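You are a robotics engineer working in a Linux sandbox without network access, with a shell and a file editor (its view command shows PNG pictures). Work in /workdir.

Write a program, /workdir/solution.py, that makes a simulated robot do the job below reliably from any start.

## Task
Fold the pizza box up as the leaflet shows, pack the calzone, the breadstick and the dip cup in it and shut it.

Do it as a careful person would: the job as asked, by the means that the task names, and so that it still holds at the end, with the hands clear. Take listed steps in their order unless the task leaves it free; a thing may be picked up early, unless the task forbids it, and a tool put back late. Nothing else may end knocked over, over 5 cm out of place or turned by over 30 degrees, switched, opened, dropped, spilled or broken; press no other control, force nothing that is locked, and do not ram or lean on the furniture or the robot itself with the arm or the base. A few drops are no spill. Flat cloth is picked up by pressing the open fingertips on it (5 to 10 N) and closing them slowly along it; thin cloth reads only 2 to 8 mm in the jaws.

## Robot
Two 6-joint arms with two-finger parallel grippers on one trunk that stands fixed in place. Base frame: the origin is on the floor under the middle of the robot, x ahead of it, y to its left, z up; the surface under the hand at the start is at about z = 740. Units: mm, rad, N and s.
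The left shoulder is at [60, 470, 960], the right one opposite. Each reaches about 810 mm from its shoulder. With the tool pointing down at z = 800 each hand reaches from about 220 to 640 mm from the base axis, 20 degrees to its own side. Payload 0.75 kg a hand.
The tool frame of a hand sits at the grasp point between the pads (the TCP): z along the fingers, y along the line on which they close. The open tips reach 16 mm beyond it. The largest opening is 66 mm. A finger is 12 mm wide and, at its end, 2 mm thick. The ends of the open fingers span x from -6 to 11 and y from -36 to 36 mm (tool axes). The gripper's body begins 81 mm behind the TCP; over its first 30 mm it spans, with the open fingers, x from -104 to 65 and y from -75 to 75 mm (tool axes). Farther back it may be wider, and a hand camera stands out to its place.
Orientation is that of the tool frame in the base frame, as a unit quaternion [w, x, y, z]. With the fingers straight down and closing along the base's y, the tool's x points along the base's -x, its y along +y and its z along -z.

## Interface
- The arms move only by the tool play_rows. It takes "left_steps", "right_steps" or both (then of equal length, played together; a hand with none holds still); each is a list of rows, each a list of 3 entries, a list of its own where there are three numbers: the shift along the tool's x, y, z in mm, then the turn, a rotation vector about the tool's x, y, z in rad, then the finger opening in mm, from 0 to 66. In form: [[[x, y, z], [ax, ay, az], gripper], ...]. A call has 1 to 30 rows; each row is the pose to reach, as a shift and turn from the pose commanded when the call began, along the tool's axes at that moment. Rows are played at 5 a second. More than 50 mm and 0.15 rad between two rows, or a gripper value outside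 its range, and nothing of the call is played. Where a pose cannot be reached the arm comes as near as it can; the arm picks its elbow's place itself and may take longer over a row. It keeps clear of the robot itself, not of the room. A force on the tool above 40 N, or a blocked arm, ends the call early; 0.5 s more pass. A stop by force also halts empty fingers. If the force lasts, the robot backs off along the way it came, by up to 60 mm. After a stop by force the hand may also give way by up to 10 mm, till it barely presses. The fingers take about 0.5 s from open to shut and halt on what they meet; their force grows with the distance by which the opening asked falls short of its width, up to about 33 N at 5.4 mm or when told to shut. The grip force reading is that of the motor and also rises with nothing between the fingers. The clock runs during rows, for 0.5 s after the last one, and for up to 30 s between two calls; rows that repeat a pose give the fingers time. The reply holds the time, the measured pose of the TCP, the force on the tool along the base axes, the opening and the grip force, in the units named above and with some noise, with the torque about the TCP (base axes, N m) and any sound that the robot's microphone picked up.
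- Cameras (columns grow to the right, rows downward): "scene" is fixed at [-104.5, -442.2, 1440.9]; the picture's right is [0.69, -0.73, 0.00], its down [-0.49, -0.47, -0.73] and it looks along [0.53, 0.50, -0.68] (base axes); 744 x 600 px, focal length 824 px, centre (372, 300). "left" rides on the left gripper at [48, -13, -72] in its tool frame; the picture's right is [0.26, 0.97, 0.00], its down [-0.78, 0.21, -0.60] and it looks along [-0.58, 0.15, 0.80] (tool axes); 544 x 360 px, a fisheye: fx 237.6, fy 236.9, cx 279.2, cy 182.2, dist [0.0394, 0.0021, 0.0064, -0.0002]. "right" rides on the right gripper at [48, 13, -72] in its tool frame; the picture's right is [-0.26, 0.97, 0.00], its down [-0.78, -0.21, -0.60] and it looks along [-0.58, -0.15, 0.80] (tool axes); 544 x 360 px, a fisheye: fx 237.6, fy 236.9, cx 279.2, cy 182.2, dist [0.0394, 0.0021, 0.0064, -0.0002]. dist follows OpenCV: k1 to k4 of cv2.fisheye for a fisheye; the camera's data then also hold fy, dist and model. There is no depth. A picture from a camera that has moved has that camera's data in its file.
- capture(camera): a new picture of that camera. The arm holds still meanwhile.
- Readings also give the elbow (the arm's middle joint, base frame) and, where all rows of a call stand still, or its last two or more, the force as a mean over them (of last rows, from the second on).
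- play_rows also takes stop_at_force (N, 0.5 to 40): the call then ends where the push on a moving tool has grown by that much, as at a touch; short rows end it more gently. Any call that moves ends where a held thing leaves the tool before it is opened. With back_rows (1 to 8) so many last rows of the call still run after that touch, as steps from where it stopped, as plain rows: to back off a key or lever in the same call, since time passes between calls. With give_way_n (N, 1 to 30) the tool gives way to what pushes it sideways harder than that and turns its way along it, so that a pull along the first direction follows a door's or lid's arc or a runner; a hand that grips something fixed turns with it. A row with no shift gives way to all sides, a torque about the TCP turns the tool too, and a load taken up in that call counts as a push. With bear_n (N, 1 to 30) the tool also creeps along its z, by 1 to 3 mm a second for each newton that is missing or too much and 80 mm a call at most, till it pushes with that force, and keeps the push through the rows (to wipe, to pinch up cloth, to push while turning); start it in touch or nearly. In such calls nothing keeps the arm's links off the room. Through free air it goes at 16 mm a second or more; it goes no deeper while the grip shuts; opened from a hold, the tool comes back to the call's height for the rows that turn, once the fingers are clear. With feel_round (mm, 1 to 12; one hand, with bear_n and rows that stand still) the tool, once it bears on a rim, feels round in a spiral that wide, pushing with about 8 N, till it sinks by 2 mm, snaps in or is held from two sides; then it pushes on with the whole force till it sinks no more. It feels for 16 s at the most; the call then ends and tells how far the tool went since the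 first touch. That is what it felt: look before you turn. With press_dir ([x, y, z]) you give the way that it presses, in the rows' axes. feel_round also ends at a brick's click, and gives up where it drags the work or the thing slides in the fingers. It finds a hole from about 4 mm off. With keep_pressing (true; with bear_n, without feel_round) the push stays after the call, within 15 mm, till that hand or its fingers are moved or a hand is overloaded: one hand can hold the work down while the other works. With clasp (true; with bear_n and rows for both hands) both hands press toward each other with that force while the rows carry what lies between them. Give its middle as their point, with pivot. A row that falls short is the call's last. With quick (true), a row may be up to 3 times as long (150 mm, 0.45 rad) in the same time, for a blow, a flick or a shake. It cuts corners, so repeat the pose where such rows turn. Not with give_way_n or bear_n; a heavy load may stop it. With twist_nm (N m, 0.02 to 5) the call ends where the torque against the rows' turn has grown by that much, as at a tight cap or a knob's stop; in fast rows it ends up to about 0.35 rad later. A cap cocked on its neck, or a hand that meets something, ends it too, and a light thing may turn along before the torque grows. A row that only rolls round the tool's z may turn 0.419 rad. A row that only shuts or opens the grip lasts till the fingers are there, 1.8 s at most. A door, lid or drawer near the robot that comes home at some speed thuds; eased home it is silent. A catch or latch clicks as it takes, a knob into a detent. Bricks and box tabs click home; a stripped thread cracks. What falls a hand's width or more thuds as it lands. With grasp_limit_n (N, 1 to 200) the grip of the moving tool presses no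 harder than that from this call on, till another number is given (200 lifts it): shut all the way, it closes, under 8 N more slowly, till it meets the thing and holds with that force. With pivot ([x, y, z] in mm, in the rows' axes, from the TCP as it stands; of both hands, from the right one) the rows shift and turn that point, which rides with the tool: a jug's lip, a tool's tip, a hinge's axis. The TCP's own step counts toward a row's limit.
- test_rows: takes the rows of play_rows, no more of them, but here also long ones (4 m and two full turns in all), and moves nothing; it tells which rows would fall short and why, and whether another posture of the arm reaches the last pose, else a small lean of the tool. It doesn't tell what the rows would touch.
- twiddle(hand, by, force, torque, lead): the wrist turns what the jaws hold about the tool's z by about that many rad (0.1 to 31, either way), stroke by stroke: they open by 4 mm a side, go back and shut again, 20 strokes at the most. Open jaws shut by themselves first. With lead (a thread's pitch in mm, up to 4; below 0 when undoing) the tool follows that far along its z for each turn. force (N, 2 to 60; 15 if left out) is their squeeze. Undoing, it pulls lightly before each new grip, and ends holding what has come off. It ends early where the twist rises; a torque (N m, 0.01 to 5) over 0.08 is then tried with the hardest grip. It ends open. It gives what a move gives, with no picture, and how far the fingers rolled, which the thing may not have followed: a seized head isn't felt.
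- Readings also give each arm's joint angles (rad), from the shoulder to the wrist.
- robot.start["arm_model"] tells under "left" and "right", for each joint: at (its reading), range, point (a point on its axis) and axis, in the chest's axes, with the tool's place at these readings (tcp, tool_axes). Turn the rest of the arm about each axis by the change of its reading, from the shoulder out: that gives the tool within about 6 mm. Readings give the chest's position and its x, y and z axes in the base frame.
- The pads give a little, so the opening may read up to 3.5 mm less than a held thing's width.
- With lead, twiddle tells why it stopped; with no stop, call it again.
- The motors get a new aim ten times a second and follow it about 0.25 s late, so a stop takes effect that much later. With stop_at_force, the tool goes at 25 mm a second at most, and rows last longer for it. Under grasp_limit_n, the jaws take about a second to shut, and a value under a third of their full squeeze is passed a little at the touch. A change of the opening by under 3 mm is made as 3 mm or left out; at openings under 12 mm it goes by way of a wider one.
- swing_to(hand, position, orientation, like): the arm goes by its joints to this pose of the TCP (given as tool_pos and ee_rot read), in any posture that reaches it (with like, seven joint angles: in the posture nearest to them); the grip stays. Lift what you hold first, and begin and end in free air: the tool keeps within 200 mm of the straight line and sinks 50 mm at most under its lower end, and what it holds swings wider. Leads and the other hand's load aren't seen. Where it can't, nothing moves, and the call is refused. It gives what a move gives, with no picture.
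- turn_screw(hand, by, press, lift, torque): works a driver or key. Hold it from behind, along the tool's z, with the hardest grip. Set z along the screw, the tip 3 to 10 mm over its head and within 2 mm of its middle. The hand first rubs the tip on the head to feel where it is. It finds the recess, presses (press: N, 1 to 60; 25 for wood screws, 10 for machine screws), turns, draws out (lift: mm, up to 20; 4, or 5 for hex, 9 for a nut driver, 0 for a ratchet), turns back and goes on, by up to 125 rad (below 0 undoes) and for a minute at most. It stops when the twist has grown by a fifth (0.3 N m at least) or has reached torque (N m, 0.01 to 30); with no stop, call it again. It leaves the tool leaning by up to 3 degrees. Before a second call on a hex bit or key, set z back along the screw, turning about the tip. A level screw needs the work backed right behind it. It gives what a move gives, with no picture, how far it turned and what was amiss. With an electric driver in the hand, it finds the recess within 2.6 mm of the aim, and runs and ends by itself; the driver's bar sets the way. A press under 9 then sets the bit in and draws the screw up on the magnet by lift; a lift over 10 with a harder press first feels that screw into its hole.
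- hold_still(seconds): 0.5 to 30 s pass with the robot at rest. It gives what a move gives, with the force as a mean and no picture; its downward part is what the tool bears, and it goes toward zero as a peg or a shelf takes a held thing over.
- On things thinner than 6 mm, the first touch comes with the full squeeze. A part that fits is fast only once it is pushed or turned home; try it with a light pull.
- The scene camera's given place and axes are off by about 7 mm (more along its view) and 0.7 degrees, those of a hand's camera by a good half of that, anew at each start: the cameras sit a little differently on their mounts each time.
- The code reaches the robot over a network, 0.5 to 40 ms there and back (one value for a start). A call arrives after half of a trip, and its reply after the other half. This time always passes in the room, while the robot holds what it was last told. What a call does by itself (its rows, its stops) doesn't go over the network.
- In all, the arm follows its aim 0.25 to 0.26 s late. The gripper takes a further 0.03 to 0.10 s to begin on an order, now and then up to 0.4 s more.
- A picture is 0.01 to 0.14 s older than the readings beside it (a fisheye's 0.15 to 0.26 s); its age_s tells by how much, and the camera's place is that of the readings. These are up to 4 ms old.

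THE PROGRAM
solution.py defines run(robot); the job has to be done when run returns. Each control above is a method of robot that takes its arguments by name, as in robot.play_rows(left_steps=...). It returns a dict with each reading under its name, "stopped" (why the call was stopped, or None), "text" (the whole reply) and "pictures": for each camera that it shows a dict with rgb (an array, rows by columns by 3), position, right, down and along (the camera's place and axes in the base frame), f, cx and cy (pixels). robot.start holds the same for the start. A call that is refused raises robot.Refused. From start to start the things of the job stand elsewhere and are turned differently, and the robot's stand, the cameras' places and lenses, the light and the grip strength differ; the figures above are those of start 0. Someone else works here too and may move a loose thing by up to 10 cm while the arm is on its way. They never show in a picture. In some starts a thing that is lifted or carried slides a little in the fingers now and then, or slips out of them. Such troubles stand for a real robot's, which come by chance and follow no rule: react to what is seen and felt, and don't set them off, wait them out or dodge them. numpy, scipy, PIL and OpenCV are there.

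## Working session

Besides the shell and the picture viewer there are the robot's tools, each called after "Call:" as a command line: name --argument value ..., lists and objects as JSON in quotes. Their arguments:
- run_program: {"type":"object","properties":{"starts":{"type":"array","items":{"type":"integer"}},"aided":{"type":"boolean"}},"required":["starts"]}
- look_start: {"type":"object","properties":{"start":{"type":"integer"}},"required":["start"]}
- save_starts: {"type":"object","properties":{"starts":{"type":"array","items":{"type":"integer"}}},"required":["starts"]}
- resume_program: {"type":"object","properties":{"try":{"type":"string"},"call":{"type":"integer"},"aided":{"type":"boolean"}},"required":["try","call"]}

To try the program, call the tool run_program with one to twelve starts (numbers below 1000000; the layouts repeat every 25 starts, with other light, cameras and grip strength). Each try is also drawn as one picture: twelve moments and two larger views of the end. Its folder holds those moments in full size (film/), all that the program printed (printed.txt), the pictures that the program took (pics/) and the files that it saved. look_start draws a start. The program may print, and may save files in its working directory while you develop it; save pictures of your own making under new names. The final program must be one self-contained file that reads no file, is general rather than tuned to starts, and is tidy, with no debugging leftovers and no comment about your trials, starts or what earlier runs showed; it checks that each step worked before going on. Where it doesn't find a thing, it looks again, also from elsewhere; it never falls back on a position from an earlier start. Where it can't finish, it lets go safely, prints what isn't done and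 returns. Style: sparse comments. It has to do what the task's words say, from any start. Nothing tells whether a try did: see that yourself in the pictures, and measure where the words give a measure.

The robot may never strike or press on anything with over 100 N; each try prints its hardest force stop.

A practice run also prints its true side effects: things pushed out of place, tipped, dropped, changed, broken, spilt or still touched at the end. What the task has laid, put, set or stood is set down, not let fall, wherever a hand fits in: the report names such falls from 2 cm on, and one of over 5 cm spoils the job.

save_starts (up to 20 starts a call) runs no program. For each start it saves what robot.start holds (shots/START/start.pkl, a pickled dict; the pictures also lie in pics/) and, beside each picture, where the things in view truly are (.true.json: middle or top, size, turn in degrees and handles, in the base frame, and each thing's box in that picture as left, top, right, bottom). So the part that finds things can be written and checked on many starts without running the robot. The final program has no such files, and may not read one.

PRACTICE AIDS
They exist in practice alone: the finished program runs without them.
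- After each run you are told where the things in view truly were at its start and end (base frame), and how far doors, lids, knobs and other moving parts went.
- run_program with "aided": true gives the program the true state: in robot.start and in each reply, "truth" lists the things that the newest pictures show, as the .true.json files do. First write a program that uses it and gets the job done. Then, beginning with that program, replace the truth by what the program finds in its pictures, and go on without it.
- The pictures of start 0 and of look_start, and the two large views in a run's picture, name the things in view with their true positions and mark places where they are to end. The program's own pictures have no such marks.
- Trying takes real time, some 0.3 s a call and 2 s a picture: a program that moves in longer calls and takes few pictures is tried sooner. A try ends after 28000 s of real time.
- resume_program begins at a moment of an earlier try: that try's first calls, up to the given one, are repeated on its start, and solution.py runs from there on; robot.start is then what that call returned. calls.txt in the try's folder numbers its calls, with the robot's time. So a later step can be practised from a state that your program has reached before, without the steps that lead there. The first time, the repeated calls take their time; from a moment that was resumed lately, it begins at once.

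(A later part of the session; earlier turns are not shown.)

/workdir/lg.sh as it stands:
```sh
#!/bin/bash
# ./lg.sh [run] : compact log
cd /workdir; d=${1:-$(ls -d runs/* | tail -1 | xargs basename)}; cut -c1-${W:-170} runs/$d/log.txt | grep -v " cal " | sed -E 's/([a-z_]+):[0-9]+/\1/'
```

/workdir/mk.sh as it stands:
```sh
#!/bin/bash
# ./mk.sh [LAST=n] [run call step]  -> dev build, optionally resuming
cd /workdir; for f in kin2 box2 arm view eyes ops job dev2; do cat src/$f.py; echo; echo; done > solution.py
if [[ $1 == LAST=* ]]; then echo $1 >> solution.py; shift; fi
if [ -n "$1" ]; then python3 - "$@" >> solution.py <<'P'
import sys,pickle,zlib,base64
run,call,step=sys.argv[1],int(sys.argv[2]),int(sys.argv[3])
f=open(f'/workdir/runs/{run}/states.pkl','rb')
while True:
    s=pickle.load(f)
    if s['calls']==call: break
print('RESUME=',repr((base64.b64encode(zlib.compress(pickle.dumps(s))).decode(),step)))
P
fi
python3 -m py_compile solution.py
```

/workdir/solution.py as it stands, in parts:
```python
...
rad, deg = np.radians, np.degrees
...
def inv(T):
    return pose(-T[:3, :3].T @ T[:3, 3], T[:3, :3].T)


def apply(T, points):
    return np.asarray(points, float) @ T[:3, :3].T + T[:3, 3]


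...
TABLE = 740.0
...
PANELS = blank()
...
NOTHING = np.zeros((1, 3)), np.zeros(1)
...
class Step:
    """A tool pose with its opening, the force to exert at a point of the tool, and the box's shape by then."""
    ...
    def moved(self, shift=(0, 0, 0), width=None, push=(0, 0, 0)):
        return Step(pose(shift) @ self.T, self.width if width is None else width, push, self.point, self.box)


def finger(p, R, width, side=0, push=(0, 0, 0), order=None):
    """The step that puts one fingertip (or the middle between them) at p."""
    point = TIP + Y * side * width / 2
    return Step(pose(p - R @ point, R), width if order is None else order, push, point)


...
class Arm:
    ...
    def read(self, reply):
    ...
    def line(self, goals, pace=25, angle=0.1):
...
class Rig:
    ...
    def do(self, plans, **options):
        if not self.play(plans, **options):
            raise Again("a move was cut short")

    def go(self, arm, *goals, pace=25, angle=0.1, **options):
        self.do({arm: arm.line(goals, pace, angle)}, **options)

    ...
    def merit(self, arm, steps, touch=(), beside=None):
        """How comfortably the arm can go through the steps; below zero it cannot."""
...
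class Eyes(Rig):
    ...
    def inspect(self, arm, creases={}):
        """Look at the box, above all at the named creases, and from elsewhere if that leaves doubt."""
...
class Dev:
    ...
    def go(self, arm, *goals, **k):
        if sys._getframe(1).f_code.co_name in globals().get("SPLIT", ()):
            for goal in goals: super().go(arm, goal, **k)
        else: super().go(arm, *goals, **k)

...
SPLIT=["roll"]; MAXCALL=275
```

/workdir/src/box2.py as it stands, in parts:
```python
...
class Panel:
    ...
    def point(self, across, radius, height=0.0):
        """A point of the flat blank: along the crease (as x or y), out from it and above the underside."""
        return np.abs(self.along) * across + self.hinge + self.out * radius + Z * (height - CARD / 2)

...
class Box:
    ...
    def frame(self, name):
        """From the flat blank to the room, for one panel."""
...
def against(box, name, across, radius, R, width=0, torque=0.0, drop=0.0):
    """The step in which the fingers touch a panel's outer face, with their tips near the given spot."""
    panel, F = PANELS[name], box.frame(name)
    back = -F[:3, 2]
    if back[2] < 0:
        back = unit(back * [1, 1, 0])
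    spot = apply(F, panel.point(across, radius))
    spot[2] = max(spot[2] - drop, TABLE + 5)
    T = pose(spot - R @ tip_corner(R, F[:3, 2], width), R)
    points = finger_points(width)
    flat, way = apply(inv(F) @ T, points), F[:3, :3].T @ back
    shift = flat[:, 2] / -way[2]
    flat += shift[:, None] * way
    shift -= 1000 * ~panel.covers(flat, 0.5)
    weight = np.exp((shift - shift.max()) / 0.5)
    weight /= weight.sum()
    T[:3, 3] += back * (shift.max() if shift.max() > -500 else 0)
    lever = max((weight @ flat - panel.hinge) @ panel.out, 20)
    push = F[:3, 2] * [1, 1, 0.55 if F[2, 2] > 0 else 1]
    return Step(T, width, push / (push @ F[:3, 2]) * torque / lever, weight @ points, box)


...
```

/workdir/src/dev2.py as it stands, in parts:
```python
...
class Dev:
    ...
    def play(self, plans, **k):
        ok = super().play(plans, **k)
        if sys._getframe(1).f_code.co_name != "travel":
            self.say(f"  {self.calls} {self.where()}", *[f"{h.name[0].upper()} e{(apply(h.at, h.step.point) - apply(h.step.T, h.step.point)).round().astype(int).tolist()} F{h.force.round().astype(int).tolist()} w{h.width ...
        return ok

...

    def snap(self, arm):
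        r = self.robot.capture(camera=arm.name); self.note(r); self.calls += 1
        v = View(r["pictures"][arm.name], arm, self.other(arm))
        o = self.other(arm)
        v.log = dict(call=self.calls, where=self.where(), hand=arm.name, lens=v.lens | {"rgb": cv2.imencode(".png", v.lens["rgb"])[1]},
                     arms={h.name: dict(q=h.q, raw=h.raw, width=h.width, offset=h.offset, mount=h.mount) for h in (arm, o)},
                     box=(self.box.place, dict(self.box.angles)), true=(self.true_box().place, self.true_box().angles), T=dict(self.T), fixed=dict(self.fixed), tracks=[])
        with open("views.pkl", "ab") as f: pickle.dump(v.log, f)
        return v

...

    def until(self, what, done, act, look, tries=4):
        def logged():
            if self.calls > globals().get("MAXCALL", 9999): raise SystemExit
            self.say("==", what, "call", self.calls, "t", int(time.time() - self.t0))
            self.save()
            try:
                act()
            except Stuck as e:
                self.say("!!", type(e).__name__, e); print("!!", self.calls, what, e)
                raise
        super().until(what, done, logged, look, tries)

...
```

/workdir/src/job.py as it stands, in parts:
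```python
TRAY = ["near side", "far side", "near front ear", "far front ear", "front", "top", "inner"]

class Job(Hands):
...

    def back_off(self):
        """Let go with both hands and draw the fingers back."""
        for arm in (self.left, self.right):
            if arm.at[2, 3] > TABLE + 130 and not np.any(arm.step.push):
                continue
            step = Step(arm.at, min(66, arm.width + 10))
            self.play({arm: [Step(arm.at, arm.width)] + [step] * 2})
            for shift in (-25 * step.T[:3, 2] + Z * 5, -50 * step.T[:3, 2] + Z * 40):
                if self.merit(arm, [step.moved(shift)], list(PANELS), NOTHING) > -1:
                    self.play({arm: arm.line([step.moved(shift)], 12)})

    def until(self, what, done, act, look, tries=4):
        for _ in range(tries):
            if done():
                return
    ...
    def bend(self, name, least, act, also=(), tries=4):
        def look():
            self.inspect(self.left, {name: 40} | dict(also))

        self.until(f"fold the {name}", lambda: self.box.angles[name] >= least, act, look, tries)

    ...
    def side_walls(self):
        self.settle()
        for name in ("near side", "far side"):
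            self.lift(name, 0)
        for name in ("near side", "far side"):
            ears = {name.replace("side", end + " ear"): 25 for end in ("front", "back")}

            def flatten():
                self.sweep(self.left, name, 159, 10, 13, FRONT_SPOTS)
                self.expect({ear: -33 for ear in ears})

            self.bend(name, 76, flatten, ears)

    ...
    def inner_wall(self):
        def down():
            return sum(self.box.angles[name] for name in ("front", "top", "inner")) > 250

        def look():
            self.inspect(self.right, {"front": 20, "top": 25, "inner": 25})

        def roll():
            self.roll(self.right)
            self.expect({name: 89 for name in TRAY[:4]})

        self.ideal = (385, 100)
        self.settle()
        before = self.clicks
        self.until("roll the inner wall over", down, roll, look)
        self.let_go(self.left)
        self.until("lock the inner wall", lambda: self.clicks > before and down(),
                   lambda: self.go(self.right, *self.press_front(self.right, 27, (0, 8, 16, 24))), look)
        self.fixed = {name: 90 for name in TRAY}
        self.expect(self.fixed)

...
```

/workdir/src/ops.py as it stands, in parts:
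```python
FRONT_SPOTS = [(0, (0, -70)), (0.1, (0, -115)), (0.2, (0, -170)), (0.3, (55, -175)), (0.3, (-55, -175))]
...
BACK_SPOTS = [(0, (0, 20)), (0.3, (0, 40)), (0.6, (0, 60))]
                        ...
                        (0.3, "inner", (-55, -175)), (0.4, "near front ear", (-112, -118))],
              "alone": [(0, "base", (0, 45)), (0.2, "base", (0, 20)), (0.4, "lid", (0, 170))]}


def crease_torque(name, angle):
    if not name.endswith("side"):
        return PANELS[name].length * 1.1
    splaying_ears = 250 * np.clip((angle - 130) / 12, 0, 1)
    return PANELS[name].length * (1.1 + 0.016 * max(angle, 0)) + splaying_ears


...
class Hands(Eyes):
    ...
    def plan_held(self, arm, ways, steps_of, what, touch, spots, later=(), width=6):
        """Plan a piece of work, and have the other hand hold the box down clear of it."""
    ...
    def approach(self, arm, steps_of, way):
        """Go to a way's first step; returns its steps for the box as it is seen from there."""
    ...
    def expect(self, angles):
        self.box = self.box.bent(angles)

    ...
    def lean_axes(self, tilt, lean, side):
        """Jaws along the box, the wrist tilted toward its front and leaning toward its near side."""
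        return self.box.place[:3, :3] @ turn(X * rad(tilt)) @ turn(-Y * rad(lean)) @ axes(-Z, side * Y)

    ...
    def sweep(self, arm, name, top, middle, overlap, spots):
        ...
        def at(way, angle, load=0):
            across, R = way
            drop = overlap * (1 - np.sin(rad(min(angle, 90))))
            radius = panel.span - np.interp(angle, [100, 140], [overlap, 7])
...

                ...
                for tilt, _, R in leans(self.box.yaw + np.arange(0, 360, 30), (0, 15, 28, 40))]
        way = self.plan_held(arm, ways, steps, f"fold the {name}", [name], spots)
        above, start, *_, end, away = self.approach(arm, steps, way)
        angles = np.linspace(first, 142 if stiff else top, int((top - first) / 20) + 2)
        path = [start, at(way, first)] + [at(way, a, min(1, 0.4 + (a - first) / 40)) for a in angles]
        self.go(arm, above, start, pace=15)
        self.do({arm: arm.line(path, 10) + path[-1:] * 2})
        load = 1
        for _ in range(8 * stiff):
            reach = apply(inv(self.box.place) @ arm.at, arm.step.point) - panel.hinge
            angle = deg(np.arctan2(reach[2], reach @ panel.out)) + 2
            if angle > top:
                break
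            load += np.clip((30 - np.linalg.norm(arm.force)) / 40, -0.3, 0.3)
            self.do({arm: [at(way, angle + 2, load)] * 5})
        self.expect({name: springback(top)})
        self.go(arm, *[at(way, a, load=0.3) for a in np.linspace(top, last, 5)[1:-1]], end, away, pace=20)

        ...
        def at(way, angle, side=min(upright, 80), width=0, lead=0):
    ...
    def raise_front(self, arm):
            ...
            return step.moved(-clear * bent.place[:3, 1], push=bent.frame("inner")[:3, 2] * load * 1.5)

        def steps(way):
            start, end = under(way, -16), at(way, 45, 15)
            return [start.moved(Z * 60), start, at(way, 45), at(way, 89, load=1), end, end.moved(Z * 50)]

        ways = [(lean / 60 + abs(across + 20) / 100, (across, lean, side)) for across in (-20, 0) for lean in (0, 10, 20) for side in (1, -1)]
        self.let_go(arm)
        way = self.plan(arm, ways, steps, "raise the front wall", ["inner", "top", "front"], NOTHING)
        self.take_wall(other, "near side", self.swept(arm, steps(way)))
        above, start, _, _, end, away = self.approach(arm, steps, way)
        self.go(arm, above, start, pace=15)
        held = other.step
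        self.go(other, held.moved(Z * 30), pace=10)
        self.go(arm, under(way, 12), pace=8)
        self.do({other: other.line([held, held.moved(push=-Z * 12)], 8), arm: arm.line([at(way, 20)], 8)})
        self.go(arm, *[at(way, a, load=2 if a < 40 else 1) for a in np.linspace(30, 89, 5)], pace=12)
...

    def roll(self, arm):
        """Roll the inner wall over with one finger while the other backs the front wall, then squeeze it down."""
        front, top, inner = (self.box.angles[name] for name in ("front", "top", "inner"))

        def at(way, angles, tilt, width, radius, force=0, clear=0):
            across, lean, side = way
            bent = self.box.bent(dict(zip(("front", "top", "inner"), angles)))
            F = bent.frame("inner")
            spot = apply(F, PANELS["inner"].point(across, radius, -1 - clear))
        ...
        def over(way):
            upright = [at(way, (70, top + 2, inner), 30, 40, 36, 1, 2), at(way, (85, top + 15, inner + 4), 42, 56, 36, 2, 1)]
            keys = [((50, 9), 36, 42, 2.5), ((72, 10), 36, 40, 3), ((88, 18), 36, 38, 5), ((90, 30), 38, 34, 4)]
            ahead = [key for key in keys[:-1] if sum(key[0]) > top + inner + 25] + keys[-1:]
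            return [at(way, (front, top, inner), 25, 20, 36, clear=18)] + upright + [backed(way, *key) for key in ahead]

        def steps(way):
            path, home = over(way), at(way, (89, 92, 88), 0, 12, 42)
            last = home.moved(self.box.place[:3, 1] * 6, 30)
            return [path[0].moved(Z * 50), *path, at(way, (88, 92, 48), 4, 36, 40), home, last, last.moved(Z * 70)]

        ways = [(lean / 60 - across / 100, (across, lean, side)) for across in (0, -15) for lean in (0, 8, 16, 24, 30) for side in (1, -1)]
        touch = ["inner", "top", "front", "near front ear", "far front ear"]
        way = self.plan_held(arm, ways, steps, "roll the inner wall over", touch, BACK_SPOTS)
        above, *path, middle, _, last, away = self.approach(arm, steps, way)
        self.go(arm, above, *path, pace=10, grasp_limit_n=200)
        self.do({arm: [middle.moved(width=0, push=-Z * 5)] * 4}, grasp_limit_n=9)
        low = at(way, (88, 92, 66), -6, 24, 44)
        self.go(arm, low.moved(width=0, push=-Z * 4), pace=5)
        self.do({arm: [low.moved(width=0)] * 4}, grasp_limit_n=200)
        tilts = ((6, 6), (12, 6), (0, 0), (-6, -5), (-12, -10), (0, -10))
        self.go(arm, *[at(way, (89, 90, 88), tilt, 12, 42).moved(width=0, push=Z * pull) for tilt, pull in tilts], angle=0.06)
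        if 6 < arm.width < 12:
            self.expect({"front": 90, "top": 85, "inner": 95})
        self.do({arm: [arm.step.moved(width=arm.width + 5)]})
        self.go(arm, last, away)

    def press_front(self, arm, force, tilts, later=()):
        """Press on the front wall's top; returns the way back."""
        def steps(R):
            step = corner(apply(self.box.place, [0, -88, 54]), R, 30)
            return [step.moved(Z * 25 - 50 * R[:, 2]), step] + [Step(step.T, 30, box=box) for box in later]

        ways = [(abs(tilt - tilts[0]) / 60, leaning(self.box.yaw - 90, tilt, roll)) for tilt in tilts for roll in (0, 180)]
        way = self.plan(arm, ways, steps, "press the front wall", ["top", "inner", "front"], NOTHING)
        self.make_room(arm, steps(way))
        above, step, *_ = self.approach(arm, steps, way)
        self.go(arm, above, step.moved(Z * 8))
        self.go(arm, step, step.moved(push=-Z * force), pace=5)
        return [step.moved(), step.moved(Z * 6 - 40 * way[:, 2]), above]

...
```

Call:
resume_program --try "runs/072_start0" --call 221 --aided true

```text
start 0: the program ran to its end; ended at 780 s after 87 calls; force stops 0; side effects: none; picture: runs/073_start0/film.png
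truly, at the start (base frame, mm): pizza box middle [416.0, 110.0, 741.0], turned 11.0 degrees; calzone middle [398.0, -261.0, 761.0], turned -55.0 degrees; pizza box inside top [416.0, 111.0, 743.0], turned 11.0 degrees; breadstick middle [474.0, -222.0, 760.0], turned -68.0 degrees; dip cup middle [545.0, -185.0, 762.0], turned -52.0 degrees; pizza box left side middle [306.0, 88.0, 741.0], turned to 0.0 degrees (shut 90.0, open 0.0); pizza box left front ear middle [329.0, -27.0, 741.0], turned to -0.0 degrees (shut 90.0, open 0.0); pizza box front wall middle [439.0, -5.0, 741.0], turned to -0.0 degrees (shut 90.0, open 0.0); pizza box wall top middle [445.0, -34.0, 741.0], turned to -0.0 degrees (shut 90.0, open 0.0); serving board middle [474.0, -222.0, 745.0], turned -62.0 degrees; pizza box left back ear middle [284.0, 202.0, 741.0], turned to 0.0 degrees (shut 90.0, open 0.0); pizza box inner wall middle [450.0, -62.0, 741.0], turned to 0.0 degrees (shut 90.0, open 0.0); pizza box back wall middle [394.0, 225.0, 741.0], turned to -0.0 degrees (shut 90.0, open 0.0); pizza box right side middle [526.0, 132.0, 741.0], turned to 0.0 degrees (shut 90.0, open 0.0); pizza box right front ear middle [549.0, 16.0, 741.0], turned to -0.0 degrees (shut 90.0, open 0.0); pizza box right back ear middle [503.0, 246.0, 741.0], turned to 0.0 degrees (shut 90.0, open 0.0)
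truly, at the end (base frame, mm): pizza box middle [306.0, 122.0, 742.0], turned 65.0 degrees; calzone middle [398.0, -261.0, 761.0], turned -55.0 degrees; pizza box inside top [304.0, 123.0, 743.0], turned 65.0 degrees; breadstick middle [474.0, -222.0, 760.0], turned -68.0 degrees; dip cup middle [545.0, -185.0, 762.0], turned -52.0 degrees; pizza box inner wall middle [432.0, 62.0, 809.0], turned to 1.3 degrees (shut 90.0, open 0.0); pizza box wall top middle [419.0, 68.0, 785.0], turned to 8.3 degrees (shut 90.0, open 0.0); pizza box left front ear middle [363.0, 26.0, 772.0], turned to 80.6 degrees (shut 90.0, open 0.0); pizza box front wall middle [403.0, 76.0, 762.0], turned to 50.8 degrees (shut 90.0, open 0.0); pizza box left side middle [267.0, 40.0, 767.0], turned to 80.5 degrees (shut 90.0, open 0.0); pizza box right front ear middle [414.0, 138.0, 771.0], turned to 84.3 degrees (shut 90.0, open 0.0); serving board middle [474.0, -222.0, 745.0], turned -62.0 degrees; pizza box left back ear middle [196.0, 105.0, 771.0], turned to 82.5 degrees (shut 90.0, open 0.0); pizza box right side middle [344.0, 203.0, 768.0], turned to 82.4 degrees (shut 90.0, open 0.0); pizza box right back ear middle [249.0, 217.0, 771.0], turned to 83.0 degrees (shut 90.0, open 0.0); pizza box back wall middle [200.0, 173.0, 741.0], turned to -1.7 degrees (shut 90.0, open 0.0)
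truly, parts that move: pizza box left side turns from 90 (shut) to 0 (open) degrees: 0 at the start, 0 to 82.2 on the way, 80.5 at the end; pizza box left front ear turns from 90 (shut) to 0 (open) degrees: -0 at the start, -0 to 112.4 on the way, 80.6 at the end; pizza box front wall turns from 90 (shut) to 0 (open) degrees: -0 at the start, -0 to 93.3 on the way, 50.8 at the end; pizza box wall top turns from 90 (shut) to 0 (open) degrees: -0 at the start, -2.3 to 32.4 on the way, 8.3 at the end; pizza box left back ear turns from 90 (shut) to 0 (open) degrees: 0 at the start, 0 to 83.5 on the way, 82.5 at the end; pizza box inner wall turns from 90 (shut) to 0 (open) degrees: 0 at the start, -3.3 to 14 on the way, 1.3 at the end; pizza box back wall turns from 90 (shut) to 0 (open) degrees: -0 at the start, -3.2 to 2.9 on the way, -1.7 at the end; pizza box right side turns from 90 (shut) to 0 (open) degrees: 0 at the start, 0 to 85.5 on the way, 82.4 at the end
!! 243 roll the inner wall over the right arm cannot reach [365.  19. 768.]
STUCK in the inner wall the box is not recognised
308 calls 299 s @=306,122,65 fr=51 to=8 in=1 ba=-2 li=-2 ns=80 nfe=81 nbe=82 fs=82 ffe=84 fbe=83 cal=[398,-261,761,-55,0] bre=[474,-222,760,-68,0] dip=[545,-185,762,-52,0] ser=[474,-222,745,-62,0]
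```

```bash
cd /workdir; ./lg.sh
```

```text
###### 4 the inner wall call 221
== roll the inner wall over call 221 t 0
224 glance l 28/34 d=[1,2] 0 
  225 hold L e[0,0,0] F[-5,3,4] w5.9/0 
  226 hold L e[1,0,0] F[-5,2,23] w3.8/0 @=384,101,-3
228 glance r 32/36 d=[-2,1] 0 
  229 roll R e[1,0,0] F[9,8,-4] w20.0/0 
  230 roll R e[0,-4,0] F[-3,-6,8] w19.2/0 fr=9 to=27 in=14
  231 roll R e[0,2,6] F[-3,-4,-1] w39.7/0 fr=51 to=32 in=9
  232 roll R e[-2,-1,-1] F[1,-2,4] w56.4/0 to=20 in=4 fs=85
  233 roll R e[-1,3,4] F[-6,-10,9] w51.6/3 fr=90 to=13 in=1 ns=81 nfe=90 fs=84 ffe=90
  234 roll R e[-2,0,-2] F[-6,-10,4] w48.9/1 fr=87 to=14 in=2 nfe=89 ffe=89
  235 roll R e[-2,-5,-8] F[-8,-12,2] w46.2/1 fr=76 nfe=87 ffe=87
  236 roll R e[-1,-5,-6] F[-10,-15,1] w43.5/1 fr=78 ffe=88
  237 roll R e[1,-6,-6] F[1,3,11] w29.2/4 fr=80 to=9 in=-1
  238 roll R e[1,-6,1] F[-12,-19,12] w18.6/8 fr=90 to=4 in=-3 nfe=91 ffe=91
  239 roll R e[4,-8,2] F[-13,-24,7] w2.4/33 @=387,105,-3 fr=93 to=2 ns=80 nfe=112 fs=83 ffe=129
  240 roll R e[4,-1,7] F[6,7,-1] w1.9/33 fr=84 to=-2 nfe=88 ffe=89
  241 roll R e[5,-3,7] F[4,2,0] w1.9/33 fr=79 nfe=87 ffe=88
  242 roll R e[4,0,6] F[-8,-13,9] w1.9/33 fr=89 to=-1 nfe=89 ffe=89
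  243 roll R e[4,0,6] F[-6,-11,12] w1.9/33 fr=92 to=2 in=-1 nfe=103 ffe=110
!! Stuck the right arm cannot reach [365.  19. 768.]
  244 back_off L e[0,-3,4] F[-7,3,6] w13.2/0 nfe=102
  245 back_off L e[0,-1,-1] F[6,-3,-7] w13.8/0 
  246 back_off L e[0,-1,-1] F[7,-4,-6] w13.8/0 
  247 back_off R e[-1,0,0] F[2,4,-4] w12.2/0 @=387,114,-4 fr=75 to=12 in=3 nfe=86 ffe=87 fbe=83
  248 back_off R e[0,0,-1] F[1,1,-5] w12.2/1 @=388,121,-4 tilt5 fr=67 ba=3 li=2 nfe=84 ffe=85
== drag to [385. 100.] call 248
252 glance l 0/58 d=[82,-27] -71 fr=40/70
255 inspect l 4/124 d=[78,-32] -72 fr=40/70
255 inspect l 27/55 d=[39,13] 4 fr=38/70
258 inspect l 0/138 d=[82,-27] -72 fr=40/69
258 inspect l 16/26 d=[-96,-183] -80 fr=40/69
261 inspect l 2/97 d=[81,-28] -73 fr=40/69
261 inspect l 9/48 d=[127,-197] -31 fr=40/69
263 inspect l 0/107 d=[82,-27] -73 fr=40/69
263 inspect l 6/69 d=[149,-123] -23 fr=40/69
!! Stuck the box is not recognised
== drag to [383. 101.] call 263
267 glance l 0/57 d=[82,-27] -73 fr=40/68
270 inspect l 2/126 d=[81,-28] -74 fr=40/68
270 inspect l 25/65 d=[54,9] -175 fr=40/68
273 inspect l 0/139 d=[81,-27] -73 fr=40/68
273 inspect l 16/24 d=[-96,-182] -80 fr=40/68
276 inspect l 3/97 d=[75,-28] -74 fr=40/68
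276 inspect l 6/62 d=[114,-228] -41 fr=40/68
278 inspect l 3/124 d=[74,-29] -67 fr=40/68
278 inspect l 19/78 d=[57,10] -174 fr=40/68
!! Stuck the box is not recognised
== drag to [382. 101.] call 278
282 glance l 0/57 d=[81,-26] -73 fr=40/68
285 inspect l 5/127 d=[81,-26] -74 fr=40/67
285 inspect l 27/61 d=[52,13] 5 fr=39/67
288 inspect l 0/141 d=[81,-26] -73 fr=40/67
288 inspect l 13/17 d=[-103,-203] -81 fr=40/67
291 inspect l 3/98 d=[77,-28] -74 fr=40/67
291 inspect l 9/55 d=[141,-189] -28 fr=40/67
293 inspect l 0/114 d=[81,-26] -73 fr=40/67
293 inspect l 7/51 d=[183,-94] -14 fr=40/67
!! Stuck the box is not recognised
== drag to [385. 100.] call 293
297 glance l 0/42 d=[76,-20] -68 fr=40/51
299 inspect l 2/148 d=[86,-21] -67 fr=40/51
299 inspect l 56/68 d=[-3,2] -0 fr=41/51
!! Again the box has moved
301 inspect l 47/72 d=[-4,1] 0 fr=42/51
301 inspect l 48/73 d=[-4,1] 0 fr=42/51
303 inspect l 63/117 d=[-10,8] 0 fr=42/51
303 inspect l 64/117 d=[-10,8] 0 fr=42/51
305 inspect l 74/93 d=[-4,3] -0 fr=43/51
305 inspect l 74/93 d=[-4,3] -0 fr=42/51
308 inspect l 65/100 d=[-12,2] 1 
308 inspect l 59/100 d=[-14,3] 1 
STUCK the box is not recognised
```

```bash
cd /workdir
python3 - <<'E'
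p='/workdir/src/ops.py'; s=open(p).read()
s=s.replace("return [at(way, (front, top, inner), 25, 20, 36, clear=18)] + upright","""start = at(way, (front, top, inner), 40, 20, 36, clear=12)
            return [start.moved(-25 * self.box.place[:3, 1]), start] + upright""")
s=s.replace("at(way, (70, top + 2, inner), 30, 40, 36, 1, 2)","at(way, (70, top + 2, inner), 40, 40, 36, 1, 2)")
s=s.replace("""*path, at(way, (88, 92, 48), 4, 36, 40), home, last, last.moved(Z * 70)]""","""*path, at(way, (88, 92, 48), 4, 36, 40), at(way, (88, 92, 66), -6, 24, 44), last, last.moved(Z * 70)]""")
s=s.replace("""        above, *path, middle, _, last, away = self.approach(arm, steps, way)
""","""        above, *path, middle, low, last, away = self.approach(arm, steps, way)
""").replace("""        low = at(way, (88, 92, 66), -6, 24, 44)
""","").replace("((6, 6), (12, 6), (0, 0), (-6, -5), (-12, -10), (0, -10))","((6, 6), (12, 6), (0, 0), (-6, -10), (0, -10))")
open(p,'w').write(s)
p='/workdir/src/job.py'; s=open(p).read()
old=s[s.index('    def back_off(self):'):s.index('    def until(')]
new='''    def back_off(self):
        """Let go with both hands and draw the fingers out along their own length."""
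        for arm in sorted((self.left, self.right), key=lambda arm: np.any(arm.step.push)):
            if arm.at[2, 3] > TABLE + 170 and not np.any(arm.step.push):
                continue
            step = Step(arm.at, min(66, arm.width + 14))
            self.play({arm: [Step(arm.at, arm.width)] + [step] * 2}, grasp_limit_n=200)
            way = [step.moved(-s * step.T[:3, 2] + Z * s / 8) for s in np.arange(15, 121, 15)]
            while way and self.merit(arm, [step] + way, list(PANELS), NOTHING) < -1:
                way.pop()
            if way:
                self.play({arm: arm.line(way)})

'''
s=s.replace(old,new)
open(p,'w').write(s)
p='/workdir/src/dev2.py'; s=open(p).read()
s=s.replace('''    def snap(self, arm):
''','''    def snap(self, arm):
        if self.calls > globals().get("MAXCALL", 9999): raise SystemExit
''')
open(p,'w').write(s)
E
./mk.sh 072_start0 221 4; echo 'SPLIT=["roll"]; MAXCALL=270' >> solution.py
```

```text
(no output)
```

Call:
resume_program --try "runs/072_start0" --call 221 --aided true

```text
start 0: the program ran to its end; ended at 660 s after 53 calls; force stops 1, the hardest at 40 N; side effects: none; picture: runs/074_start0/film.png
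truly, at the start (base frame, mm): pizza box middle [416.0, 110.0, 741.0], turned 11.0 degrees; calzone middle [398.0, -261.0, 761.0], turned -55.0 degrees; pizza box inside top [416.0, 111.0, 743.0], turned 11.0 degrees; breadstick middle [474.0, -222.0, 760.0], turned -68.0 degrees; dip cup middle [545.0, -185.0, 762.0], turned -52.0 degrees; pizza box left side middle [306.0, 88.0, 741.0], turned to 0.0 degrees (shut 90.0, open 0.0); pizza box left front ear middle [329.0, -27.0, 741.0], turned to -0.0 degrees (shut 90.0, open 0.0); pizza box front wall middle [439.0, -5.0, 741.0], turned to -0.0 degrees (shut 90.0, open 0.0); pizza box wall top middle [445.0, -34.0, 741.0], turned to -0.0 degrees (shut 90.0, open 0.0); serving board middle [474.0, -222.0, 745.0], turned -62.0 degrees; pizza box left back ear middle [284.0, 202.0, 741.0], turned to 0.0 degrees (shut 90.0, open 0.0); pizza box inner wall middle [450.0, -62.0, 741.0], turned to 0.0 degrees (shut 90.0, open 0.0); pizza box back wall middle [394.0, 225.0, 741.0], turned to -0.0 degrees (shut 90.0, open 0.0); pizza box right side middle [526.0, 132.0, 741.0], turned to 0.0 degrees (shut 90.0, open 0.0); pizza box right front ear middle [549.0, 16.0, 741.0], turned to -0.0 degrees (shut 90.0, open 0.0); pizza box right back ear middle [503.0, 246.0, 741.0], turned to 0.0 degrees (shut 90.0, open 0.0)
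truly, at the end (base frame, mm): pizza box middle [386.0, 109.0, 742.0], turned -3.0 degrees; calzone middle [398.0, -261.0, 761.0], turned -55.0 degrees; pizza box inside top [386.0, 110.0, 743.0], turned -3.0 degrees; breadstick middle [474.0, -222.0, 760.0], turned -68.0 degrees; dip cup middle [545.0, -185.0, 762.0], turned -52.0 degrees; pizza box left side middle [296.0, 113.0, 767.0], turned to 82.1 degrees (shut 90.0, open 0.0); pizza box left front ear middle [320.0, 20.0, 771.0], turned to 84.0 degrees (shut 90.0, open 0.0); pizza box inner wall middle [381.0, 7.0, 799.0], turned to 70.0 degrees (shut 90.0, open 0.0); pizza box left back ear middle [328.0, 203.0, 771.0], turned to 83.1 degrees (shut 90.0, open 0.0); pizza box wall top middle [380.0, -15.0, 785.0], turned to 32.9 degrees (shut 90.0, open 0.0); pizza box front wall middle [381.0, 1.0, 762.0], turned to 51.3 degrees (shut 90.0, open 0.0); pizza box right front ear middle [440.0, 15.0, 769.0], turned to 84.9 degrees (shut 90.0, open 0.0); pizza box back wall middle [391.0, 226.0, 742.0], turned to -0.0 degrees (shut 90.0, open 0.0); pizza box right back ear middle [449.0, 197.0, 768.0], turned to 83.6 degrees (shut 90.0, open 0.0); pizza box right side middle [473.0, 104.0, 767.0], turned to 87.0 degrees (shut 90.0, open 0.0); pizza box left lid wing middle [294.0, 346.0, 742.0], turned to 0.1 degrees (shut 90.0, open 0.0)
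truly, parts that move: pizza box left side turns from 90 (shut) to 0 (open) degrees: 0 at the start, 0 to 92.1 on the way, 82.1 at the end; pizza box left front ear turns from 90 (shut) to 0 (open) degrees: -0 at the start, -0 to 122.6 on the way, 84 at the end; pizza box front wall turns from 90 (shut) to 0 (open) degrees: -0 at the start, -0 to 92 on the way, 51.3 at the end; pizza box wall top turns from 90 (shut) to 0 (open) degrees: -0 at the start, -0 to 60.4 on the way, 32.9 at the end; pizza box left back ear turns from 90 (shut) to 0 (open) degrees: 0 at the start, 0 to 83.2 on the way, 83.1 at the end; pizza box inner wall turns from 90 (shut) to 0 (open) degrees: 0 at the start, 0 to 120.9 on the way, 70 at the end; pizza box back wall turns from 90 (shut) to 0 (open) degrees: -0 at the start, -0 to 0.1 on the way, -0 at the end; pizza box right side turns from 90 (shut) to 0 (open) degrees: 0 at the start, 0 to 87.9 on the way, 87 at the end
!! 262 roll the inner wall over a move was cut short
STUCK in the inner wall 
274 calls 123 s @=386,109,-3 fr=51 to=33 in=70 ns=82 nfe=84 nbe=83 fs=87 ffe=85 fbe=84 cal=[398,-261,761,-55,0] bre=[474,-222,760,-68,0] dip=[545,-185,762,-52,0] ser=[474,-222,745,-62,0]
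```

```bash
cd /workdir; ./lg.sh
```

```text
###### 4 the inner wall call 221
== roll the inner wall over call 221 t 0
224 glance l 28/34 d=[1,3] 0 
  225 hold L e[1,0,-1] F[-5,3,5] w5.9/0 
  226 hold L e[2,0,-1] F[-2,0,22] w3.8/0 @=384,101,-3
228 glance r 26/30 d=[-1,1] 0 
  229 roll R e[0,0,1] F[6,5,-5] w20.0/0 
  230 roll R e[-1,-1,-1] F[-2,-1,3] w20.0/0 @=384,100,-3
  231 roll R e[0,-1,1] F[-5,-4,3] w20.0/0 
  232 roll R e[0,-1,-1] F[2,0,-5] w40.2/0 fr=65 to=12 in=3 fs=85 ffe=86
  233 roll R e[0,0,0] F[-3,-7,5] w55.6/0 fr=86 to=15 in=5 ns=81 nfe=89 fs=84 ffe=89
  234 roll R e[-1,0,-1] F[-6,-8,6] w50.5/0 fr=92 to=39 in=13 nfe=101 ffe=109
  235 roll R e[0,0,2] F[-7,-13,7] w50.5/0 @=384,101,-3 to=54 in=20 ns=82 nfe=103 ffe=110
  236 roll R e[-1,1,5] F[-7,-12,13] w44.0/0 to=41 in=58 ns=83 nfe=100 ffe=106
  237 roll R e[1,2,10] F[-7,-14,14] w43.7/0 fr=91 to=37 in=68 nfe=99 fs=85 ffe=104
  238 roll R e[-1,-2,-6] F[-1,-3,4] w32.1/4 fr=88 to=50 in=98 ns=86 nfe=89 fs=86 ffe=89
  239 roll R e[-1,-2,0] F[-8,-16,8] w27.3/6 fr=90 in=106 nfe=91 fs=87 ffe=91
  240 roll R e[4,-8,-1] F[-11,-22,3] w9.2/33 @=387,104,-2 to=58 in=121 ns=88 nfe=90 fs=88 ffe=90
  241 roll R e[4,2,5] F[11,16,-7] w8.9/33 @=388,104,-2
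  242 roll R e[4,3,6] F[11,16,-6] w12.4/33 to=55 in=120
  243 roll R e[2,0,4] F[-8,-14,8] w8.1/29 @=386,102,-3 to=60
  244 roll R e[2,-1,3] F[-6,-12,17] w8.6/31 in=119
  245 roll R e[2,0,4] F[4,7,12] w8.1/29 
  246 roll R e[-1,1,0] F[9,16,-5] w13.5/2 to=55
  247 roll R e[-1,2,2] F[-6,-12,3] w30.5/1 fr=89 to=49 in=108
  248 roll R e[-1,0,0] F[0,2,-6] w30.5/0 fr=52 to=33 in=70 ns=82 nfe=84 fs=87 ffe=85
250 inspect r 44/60 d=[0,-1] 1 fr=107/52 to=123/33 in=139/70 ns=90/82
250 inspect r 43/62 d=[-1,-1] 1 fr=90/52 to=113/33 in=124/70 ns=89/82
252 inspect r 91/103 d=[-5,3] 1 fr=51/52 to=35/33 in=76/70
== roll the inner wall over call 252 t 72
254 glance r 24/30 d=[-2,2] 1 
  255 roll R e[0,0,1] F[6,7,-4] w19.7/0 
  256 roll R e[-1,0,-1] F[1,0,3] w19.7/0 
  257 roll R e[0,-1,-1] F[-5,-5,4] w19.7/0 
  258 roll R e[2,9,23] F[-8,-10,22] w38.6/0 fr=73 to=46 in=71 ns=92 nfe=115 fs=88 ffe=88
  STOP roll stopped in row 3 (right hand): the force on the tool passed its limit at 40 N (the readings are from after the [-1.  0.  4.] [0. 0. 2.]
  262 roll L e[1,2,-1] F[4,-1,17] w3.8/0 @=386,106,-3 fr=82 to=38 in=70 ns=83 nfe=88 fs=87 ffe=89
  262 roll R e[0,0,0] F[2,2,-3] w52.1/0 
!! Again a move was cut short
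  263 back_off R e[0,2,6] F[2,3,-2] w65.9/0 fr=80 to=37 in=71
  264 back_off R e[0,1,1] F[5,7,-5] w65.9/0 fr=52 to=33 in=70 ns=82 nfe=84 ffe=85
  265 back_off L e[-1,-4,5] F[4,-4,-1] w17.3/0 @=386,107,-3 fr=51
  266 back_off L e[0,0,-1] F[7,-3,-4] w18.1/0 @=386,109,-3
269 inspect r 99/101 d=[-4,1] 1 fr=49/51 to=51/33 in=52/70
== roll the inner wall over call 269 t 109
271 glance l 17/38 d=[-1,2] 1 to=51/33 in=53/70
STUCK 
```

```bash
cd /workdir
python3 - <<'E'
p='/workdir/src/ops.py'; s=open(p).read()
old=s[s.index('    def roll(self, arm):'):s.index('    def press_front(')]
new='''    def on_inner(self, way, angles, tilt, width, radius, force=0, clear=0):
        """The step with one fingertip on the inner wall's outer face, and the other finger toward the front."""
        across, lean, side = way
        bent = self.box.bent(dict(zip(DOUBLE_WALL, angles)))
        F = bent.frame("inner")
        spot = apply(F, PANELS["inner"].point(across, radius, -1 - clear))
        step = finger(spot, self.lean_axes(tilt, lean, side), width, side, F[:3, 2] * force)
        step.box = bent
        return step

    def crease_top(self, arm):
        """Bend the wall's top crease well past square; only then will the tabs sink into their slots."""
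        front, top, inner = (self.box.angles[name] for name in DOUBLE_WALL)

        def steps(way):
            start, end = (self.on_inner(way, angles, 40, 0, 32, clear=14) for angles in ((front, top, inner), (38, 48, 2)))
            start = start.moved(-22 * self.box.place[:3, 1])
            keys = [(55, top), (70, top + 2), (86, top + 15), (86, 55), (80, 72), (68, 86), (58, 98), (48, 110), (44, 85), (42, 62)]
            path = [self.on_inner(way, (*key, 5), 40, 0, 32, 3 * (key[1] > 50)) for key in keys]
            return [start.moved(Z * 50), start, *path, end, end.moved(Z * 50)]

        way = self.plan_held(arm, FRONT_WAYS, steps, "crease the wall's top", DOUBLE_WALL + FRONT_EARS, BACK_SPOTS)
        self.go(arm, *self.approach(arm, steps, way), pace=10)
        self.expect({"front": 42, "top": 52})

    def roll(self, arm):
        """Roll the inner wall over with one finger while the other backs the front wall, then squeeze it down."""
        front, top, inner = (self.box.angles[name] for name in DOUBLE_WALL)
        at = self.on_inner

        def backed(way, angles, radius, height, force):
            tip = at(way, (86, *angles), 0, 0, radius)
            _, y, z = apply(inv(self.box.place) @ tip.T, tip.point) - [0, -97.5, height]
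            return at(way, (86, *angles), deg(np.arctan2(z, y)), np.hypot(y, z), radius, force)

        def steps(way):
            start = at(way, (front, top, inner), 40, 45, 36, clear=16)
            keys = [((60, 6), 36, 42, 1.5), ((76, 8), 36, 40, 2), ((90, 18), 36, 38, 5), ((90, 30), 38, 34, 4)]
            path = [at(way, (68, top, inner), 42, 56, 36, 1)] + [backed(way, *key) for key in keys]
            last = at(way, (89, 92, 88), 0, 12, 42).moved(self.box.place[:3, 1] * 6, 30)
            return [start.moved(Z * 50), start, *path, at(way, (88, 92, 48), 4, 36, 40), at(way, (88, 92, 66), -6, 24, 44),
                    last, last.moved(Z * 70)]

        way = self.plan_held(arm, FRONT_WAYS, steps, "roll the inner wall over", DOUBLE_WALL + FRONT_EARS, BACK_SPOTS)
        *path, middle, low, last, away = self.approach(arm, steps, way)
        self.go(arm, *path, pace=10, grasp_limit_n=200)
        self.do({arm: [middle.moved(width=0, push=-Z * 5)] * 4}, grasp_limit_n=9)
        self.go(arm, low.moved(width=0, push=-Z * 4), pace=5)
        self.do({arm: [low.moved(width=0)] * 4}, grasp_limit_n=200)
        tilts = ((6, 6), (12, 6), (0, 0), (-6, -10), (0, -10))
        self.go(arm, *[at(way, (89, 90, 88), tilt, 12, 42).moved(width=0, push=Z * pull) for tilt, pull in tilts], angle=0.06)
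        if 6 < arm.width < 12:
            self.expect({"front": 90, "top": 85, "inner": 95})
        self.do({arm: [arm.step.moved(width=arm.width + 5)]})
        self.go(arm, last, away)

'''
s=s.replace(old,new)
s=s.replace('''

def crease_torque''','''
DOUBLE_WALL, FRONT_EARS = ["front", "top", "inner"], ["near front ear", "far front ear"]
FRONT_WAYS = [(lean / 60 - across / 100, (across, lean, side)) for across in (0, -15) for lean in (0, 8, 16, 24, 30) for side in (1, -1)]


def crease_torque''',1).replace('''(0, 170))]}

DOUBLE''','''(0, 170))]}
DOUBLE''')
s=s.replace('''"raise the front wall", ["inner", "top", "front"]''','''"raise the front wall", DOUBLE_WALL''').replace('''"press the front wall", ["top", "inner", "front"]''','''"press the front wall", DOUBLE_WALL''')
s=s.replace("for _ in range(8 * stiff):","for _ in range(10 * stiff):").replace("[at(way, angle + 2, load)] * 5","[at(way, angle + 3, load)] * 4")
open(p,'w').write(s)
p='/workdir/src/box2.py'; s=open(p).read()
s=s.replace("""    push = F[:3, 2] * [1, 1, 0.55 if F[2, 2] > 0 else 1]
""","""    push = F[:3, 2] * [1, 1, np.interp(F[2, 2], [-0.75, -0.3, 0, 0.1], [2.4, 1, 1, 0.55])]
""")
open(p,'w').write(s)
p='/workdir/src/job.py'; s=open(p).read()
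s=s.replace('''        before = self.clicks
''','''        self.until("crease the wall's top", lambda: self.box.angles["top"] + self.box.angles["inner"] > 44,
                   lambda: self.crease_top(self.right), lambda: self.inspect(self.right, {"front": 15, "top": 25}))
        before = self.clicks
''').replace('for name in ("front", "top", "inner")) > 250','for name in DOUBLE_WALL) > 250')
s=s.replace('''TRAY = ["near side", "far side", "near front ear", "far front ear", "front", "top", "inner"]''','''TRAY = ["near side", "far side", *FRONT_EARS, *DOUBLE_WALL]''')
s=s.replace("name, 159, 10, 13, FRONT_SPOTS","name, 165, 10, 13, FRONT_SPOTS").replace("self.bend(name, 76, flatten, ears)","self.bend(name, 84, flatten, ears)")
open(p,'w').write(s)
E
./mk.sh 072_start0 221 4; echo 'SPLIT=["roll","crease_top"]; MAXCALL=290' >> solution.py
```

```text
(no output)
```

Call:
resume_program --try "runs/072_start0" --call 221 --aided true

```text
start 0: the program ran to its end; ended at 679 s after 75 calls; force stops 0; side effects: wp box is still touched; picture: runs/075_start0/film.png
truly, at the start (base frame, mm): pizza box middle [416.0, 110.0, 741.0], turned 11.0 degrees; calzone middle [398.0, -261.0, 761.0], turned -55.0 degrees; pizza box inside top [416.0, 111.0, 743.0], turned 11.0 degrees; breadstick middle [474.0, -222.0, 760.0], turned -68.0 degrees; dip cup middle [545.0, -185.0, 762.0], turned -52.0 degrees; pizza box left side middle [306.0, 88.0, 741.0], turned to 0.0 degrees (shut 90.0, open 0.0); pizza box left front ear middle [329.0, -27.0, 741.0], turned to -0.0 degrees (shut 90.0, open 0.0); pizza box front wall middle [439.0, -5.0, 741.0], turned to -0.0 degrees (shut 90.0, open 0.0); pizza box wall top middle [445.0, -34.0, 741.0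], turned to -0.0 degrees (shut 90.0, open 0.0); serving board middle [474.0, -222.0, 745.0], turned -62.0 degrees; pizza box left back ear middle [284.0, 202.0, 741.0], turned to 0.0 degrees (shut 90.0, open 0.0); pizza box inner wall middle [450.0, -62.0, 741.0], turned to 0.0 degrees (shut 90.0, open 0.0); pizza box back wall middle [394.0, 225.0, 741.0], turned to -0.0 degrees (shut 90.0, open 0.0); pizza box right side middle [526.0, 132.0, 741.0], turned to 0.0 degrees (shut 90.0, open 0.0); pizza box right front ear middle [549.0, 16.0, 741.0], turned to -0.0 degrees (shut 90.0, open 0.0); pizza box right back ear middle [503.0, 246.0, 741.0], turned to 0.0 degrees (shut 90.0, open 0.0)
truly, at the end (base frame, mm): pizza box middle [384.0, 100.0, 741.0], turned -3.0 degrees; calzone middle [398.0, -261.0, 761.0], turned -55.0 degrees; pizza box inside top [384.0, 102.0, 743.0], turned -3.0 degrees; breadstick middle [474.0, -222.0, 760.0], turned -68.0 degrees; dip cup middle [545.0, -185.0, 762.0], turned -52.0 degrees; pizza box right back ear middle [450.0, 188.0, 770.0], turned to 83.6 degrees (shut 90.0, open 0.0); pizza box back wall middle [390.0, 218.0, 741.0], turned to 0.0 degrees (shut 90.0, open 0.0); pizza box right side middle [473.0, 95.0, 767.0], turned to 82.6 degrees (shut 90.0, open 0.0); pizza box left back ear middle [326.0, 195.0, 772.0], turned to 83.2 degrees (shut 90.0, open 0.0); pizza box left side middle [293.0, 106.0, 767.0], turned to 79.5 degrees (shut 90.0, open 0.0); pizza box right front ear middle [439.0, 6.0, 771.0], turned to 84.3 degrees (shut 90.0, open 0.0); pizza box front wall middle [378.0, -7.0, 762.0], turned to 51.8 degrees (shut 90.0, open 0.0); pizza box left front ear middle [316.0, 13.0, 772.0], turned to 84.0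 degrees (shut 90.0, open 0.0); pizza box wall top middle [377.0, -24.0, 785.0], turned to 20.5 degrees (shut 90.0, open 0.0); pizza box inner wall middle [376.0, -31.0, 812.0], turned to 2.2 degrees (shut 90.0, open 0.0); pizza box lid middle [397.0, 329.0, 741.0], turned to -0.0 degrees (shut 90.0, open 0.0)
truly, parts that move: pizza box left side turns from 90 (shut) to 0 (open) degrees: 0 at the start, 0 to 81.9 on the way, 79.5 at the end; pizza box left front ear turns from 90 (shut) to 0 (open) degrees: -0 at the start, -0 to 98.2 on the way, 84 at the end; pizza box front wall turns from 90 (shut) to 0 (open) degrees: -0 at the start, -0 to 91.6 on the way, 51.8 at the end; pizza box wall top turns from 90 (shut) to 0 (open) degrees: -0 at the start, -0 to 41.8 on the way, 20.5 at the end; pizza box left back ear turns from 90 (shut) to 0 (open) degrees: 0 at the start, 0 to 83.2 on the way, 83.2 at the end; pizza box inner wall turns from 90 (shut) to 0 (open) degrees: 0 at the start, 0 to 12.9 on the way, 2.2 at the end; pizza box back wall turns from 90 (shut) to 0 (open) degrees: -0 at the start, -0 to -0 on the way, 0 at the end; pizza box right side turns from 90 (shut) to 0 (open) degrees: 0 at the start, 0 to 85.5 on the way, 82.6 at the end
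STUCK in the inner wall 
296 calls 142 s @=384,100,-3 fr=52 to=20 in=2 ns=80 nfe=84 nbe=83 fs=83 ffe=84 fbe=84 cal=[398,-261,761,-55,0] bre=[474,-222,760,-68,0] dip=[545,-185,762,-52,0] ser=[474,-222,745,-62,0]
```

```bash
cd /workdir; ./lg.sh
```

```text
###### 4 the inner wall call 221
== crease the wall's top call 221 t 0
223 glance l 35/35 d=[0,4] 1 
  224 hold L e[1,-1,0] F[-5,4,3] w5.9/0 
  225 hold L e[2,-1,0] F[2,1,22] w5.9/0 @=384,100,-3
227 glance r 22/28 d=[-1,3] 0 
  228 crease_top R e[0,0,0] F[8,5,-4] w0.0/26 
  229 crease_top R e[0,-1,-1] F[0,0,3] w0.0/26 
  230 crease_top R e[3,-3,0] F[-7,-5,3] w0.0/26 fr=54 to=12 in=3 fs=85
  231 crease_top R e[2,-3,-1] F[-6,-7,1] w0.0/26 fr=68 ns=81 nfe=85 ffe=86
  232 crease_top R e[3,-2,0] F[-7,-8,3] w0.0/26 fr=89 to=14 in=4 nfe=89 fs=84 ffe=89
  233 crease_top R e[4,-4,0] F[-5,-10,5] w0.0/26 fr=91 to=35 in=13 nfe=96 ffe=102
  234 crease_top R e[4,-2,3] F[0,-3,8] w0.0/26 to=41 ffe=101
  235 crease_top R e[2,2,6] F[7,6,1] w0.0/26 to=40 in=11 nfe=95 ffe=93
  236 crease_top R e[1,3,8] F[6,5,3] w0.0/25 to=37 in=9
  237 crease_top R e[1,5,10] F[5,3,6] w0.0/26 in=8
  238 crease_top R e[-4,1,-3] F[6,7,0] w0.0/26 fr=80 to=20 in=2 nfe=88 ffe=88
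  239 crease_top R e[-4,5,-1] F[8,8,-6] w0.0/26 fr=68 nfe=85 ffe=86
  240 crease_top R e[1,0,1] F[6,7,-6] w0.0/26 fr=49 to=18 nfe=84 ffe=84
  241 crease_top R e[0,0,1] F[0,1,-6] w0.0/26 
243 inspect r 47/53 d=[-1,3] -0 fr=49/49 to=23/18
== crease the wall's top call 243 t 40
245 glance r 17/17 d=[-1,2] 0 
  246 crease_top R e[1,0,1] F[7,6,-3] w0.0/24 
  247 crease_top R e[0,0,0] F[2,1,3] w0.0/23 
  248 crease_top R e[1,-2,-1] F[-6,-6,2] w0.0/24 fr=58
  249 crease_top R e[1,-2,-1] F[-6,-7,2] w0.0/24 fr=72 to=19 ns=80 nfe=86 ffe=87
  250 crease_top R e[3,-4,0] F[-6,-8,2] w0.0/23 fr=91 to=23 in=4 nfe=93 ffe=92
  251 crease_top R e[3,-2,1] F[-4,-8,6] w0.0/24 to=37 in=10 nfe=96 ffe=94
  252 crease_top R e[4,0,4] F[2,2,8] w0.0/23 to=41 in=11 ffe=95
  253 crease_top R e[2,3,6] F[8,6,2] w0.0/23 fr=90 to=39 in=10 nfe=95 ffe=93
  254 crease_top R e[0,2,5] F[7,6,2] w0.0/24 fr=91 to=35 in=8
  255 crease_top R e[1,2,6] F[4,2,7] w0.0/23 to=32 in=4 ffe=95
  256 crease_top R e[-4,2,-3] F[6,6,-6] w0.0/24 fr=79 to=21 in=2 nfe=87 ffe=88
  257 crease_top R e[-4,5,0] F[6,8,-6] w0.0/23 fr=67 nfe=84 ffe=86
  258 crease_top R e[1,0,0] F[7,7,-6] w0.0/23 fr=51 to=19 ffe=84
  259 crease_top R e[1,-1,1] F[1,1,-5] w0.0/24 
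261 inspect r 50/51 d=[-1,2] 0 fr=49/51 to=26/19
== crease the wall's top call 261 t 74
263 glance r 16/17 d=[0,1] 0 to=26/19
  264 crease_top R e[2,-1,1] F[8,5,-3] w0.0/26 
  265 crease_top R e[0,0,0] F[1,1,4] w0.0/26 
  266 crease_top R e[1,-2,0] F[-6,-6,3] w0.0/26 fr=59
  267 crease_top R e[2,-2,-1] F[-7,-7,2] w0.0/26 fr=74 to=20 nfe=86 fs=83 ffe=87
  268 crease_top R e[3,-3,0] F[-8,-9,2] w0.0/25 fr=91 to=26 in=5 nfe=94 ffe=92
  269 crease_top R e[3,-2,1] F[-4,-8,6] w0.0/25 to=37 in=9 nfe=96 ffe=95
  270 crease_top R e[3,1,4] F[2,2,8] w0.0/26 to=42 in=11 nfe=97 ffe=97
  271 crease_top R e[1,3,6] F[8,7,1] w0.0/26 fr=90 to=39 in=10 nfe=95 ffe=93
  272 crease_top R e[0,2,6] F[7,5,2] w0.0/26 fr=91 to=36 in=7 nfe=96 ffe=94
  273 crease_top R e[1,3,7] F[1,2,5] w0.0/26 to=32 in=4 nfe=95
  274 crease_top R e[-4,1,-3] F[6,7,-6] w0.0/26 fr=78 to=22 in=2 nfe=87 ffe=87
  275 crease_top R e[-4,4,0] F[7,7,-6] w0.0/25 fr=66 nfe=84 ffe=85
  276 crease_top R e[1,0,0] F[8,6,-5] w0.0/26 fr=52 to=20 ffe=84
  277 crease_top R e[1,-1,0] F[0,0,-5] w0.0/26 
279 inspect r 50/53 d=[-1,2] -0 fr=49/52 to=27/20
== crease the wall's top call 279 t 107
281 glance r 17/18 d=[0,1] 0 
  282 crease_top R e[1,0,1] F[6,7,-3] w0.0/24 
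  283 crease_top R e[-1,-1,0] F[2,0,2] w0.0/24 
  284 crease_top R e[0,-2,0] F[-6,-7,2] w0.0/25 fr=58
  285 crease_top R e[1,-2,-1] F[-7,-7,2] w0.0/24 fr=73 to=21 nfe=86 ffe=86
  286 crease_top R e[3,-4,-1] F[-7,-10,2] w0.0/24 fr=91 to=27 in=4 ns=79 nfe=94 ffe=93
  287 crease_top R e[3,-2,0] F[-5,-8,5] w0.0/23 to=38 in=9 nfe=97 ffe=97
  288 crease_top R e[3,1,4] F[3,1,8] w0.0/23 fr=92 to=42 in=10 nfe=98 ffe=102
  289 crease_top R e[1,3,5] F[7,7,0] w0.0/24 fr=90 to=39 in=9 ns=80 nfe=96 ffe=94
  290 crease_top R e[0,2,6] F[6,6,1] w0.0/24 fr=91 to=36 in=7
  291 crease_top R e[1,3,7] F[1,0,5] w0.0/24 to=34 in=4 ffe=96
  292 crease_top R e[-4,1,-3] F[6,7,-5] w0.0/24 fr=78 to=22 in=2 nfe=87 ffe=87
  293 crease_top R e[-4,5,1] F[7,7,-4] w0.0/24 fr=66 nfe=84 ffe=85
  294 crease_top R e[1,0,0] F[6,7,-6] w0.0/24 fr=52 to=20 ffe=84
  295 crease_top R e[1,-1,0] F[-1,1,-5] w0.0/23 
STUCK 
```

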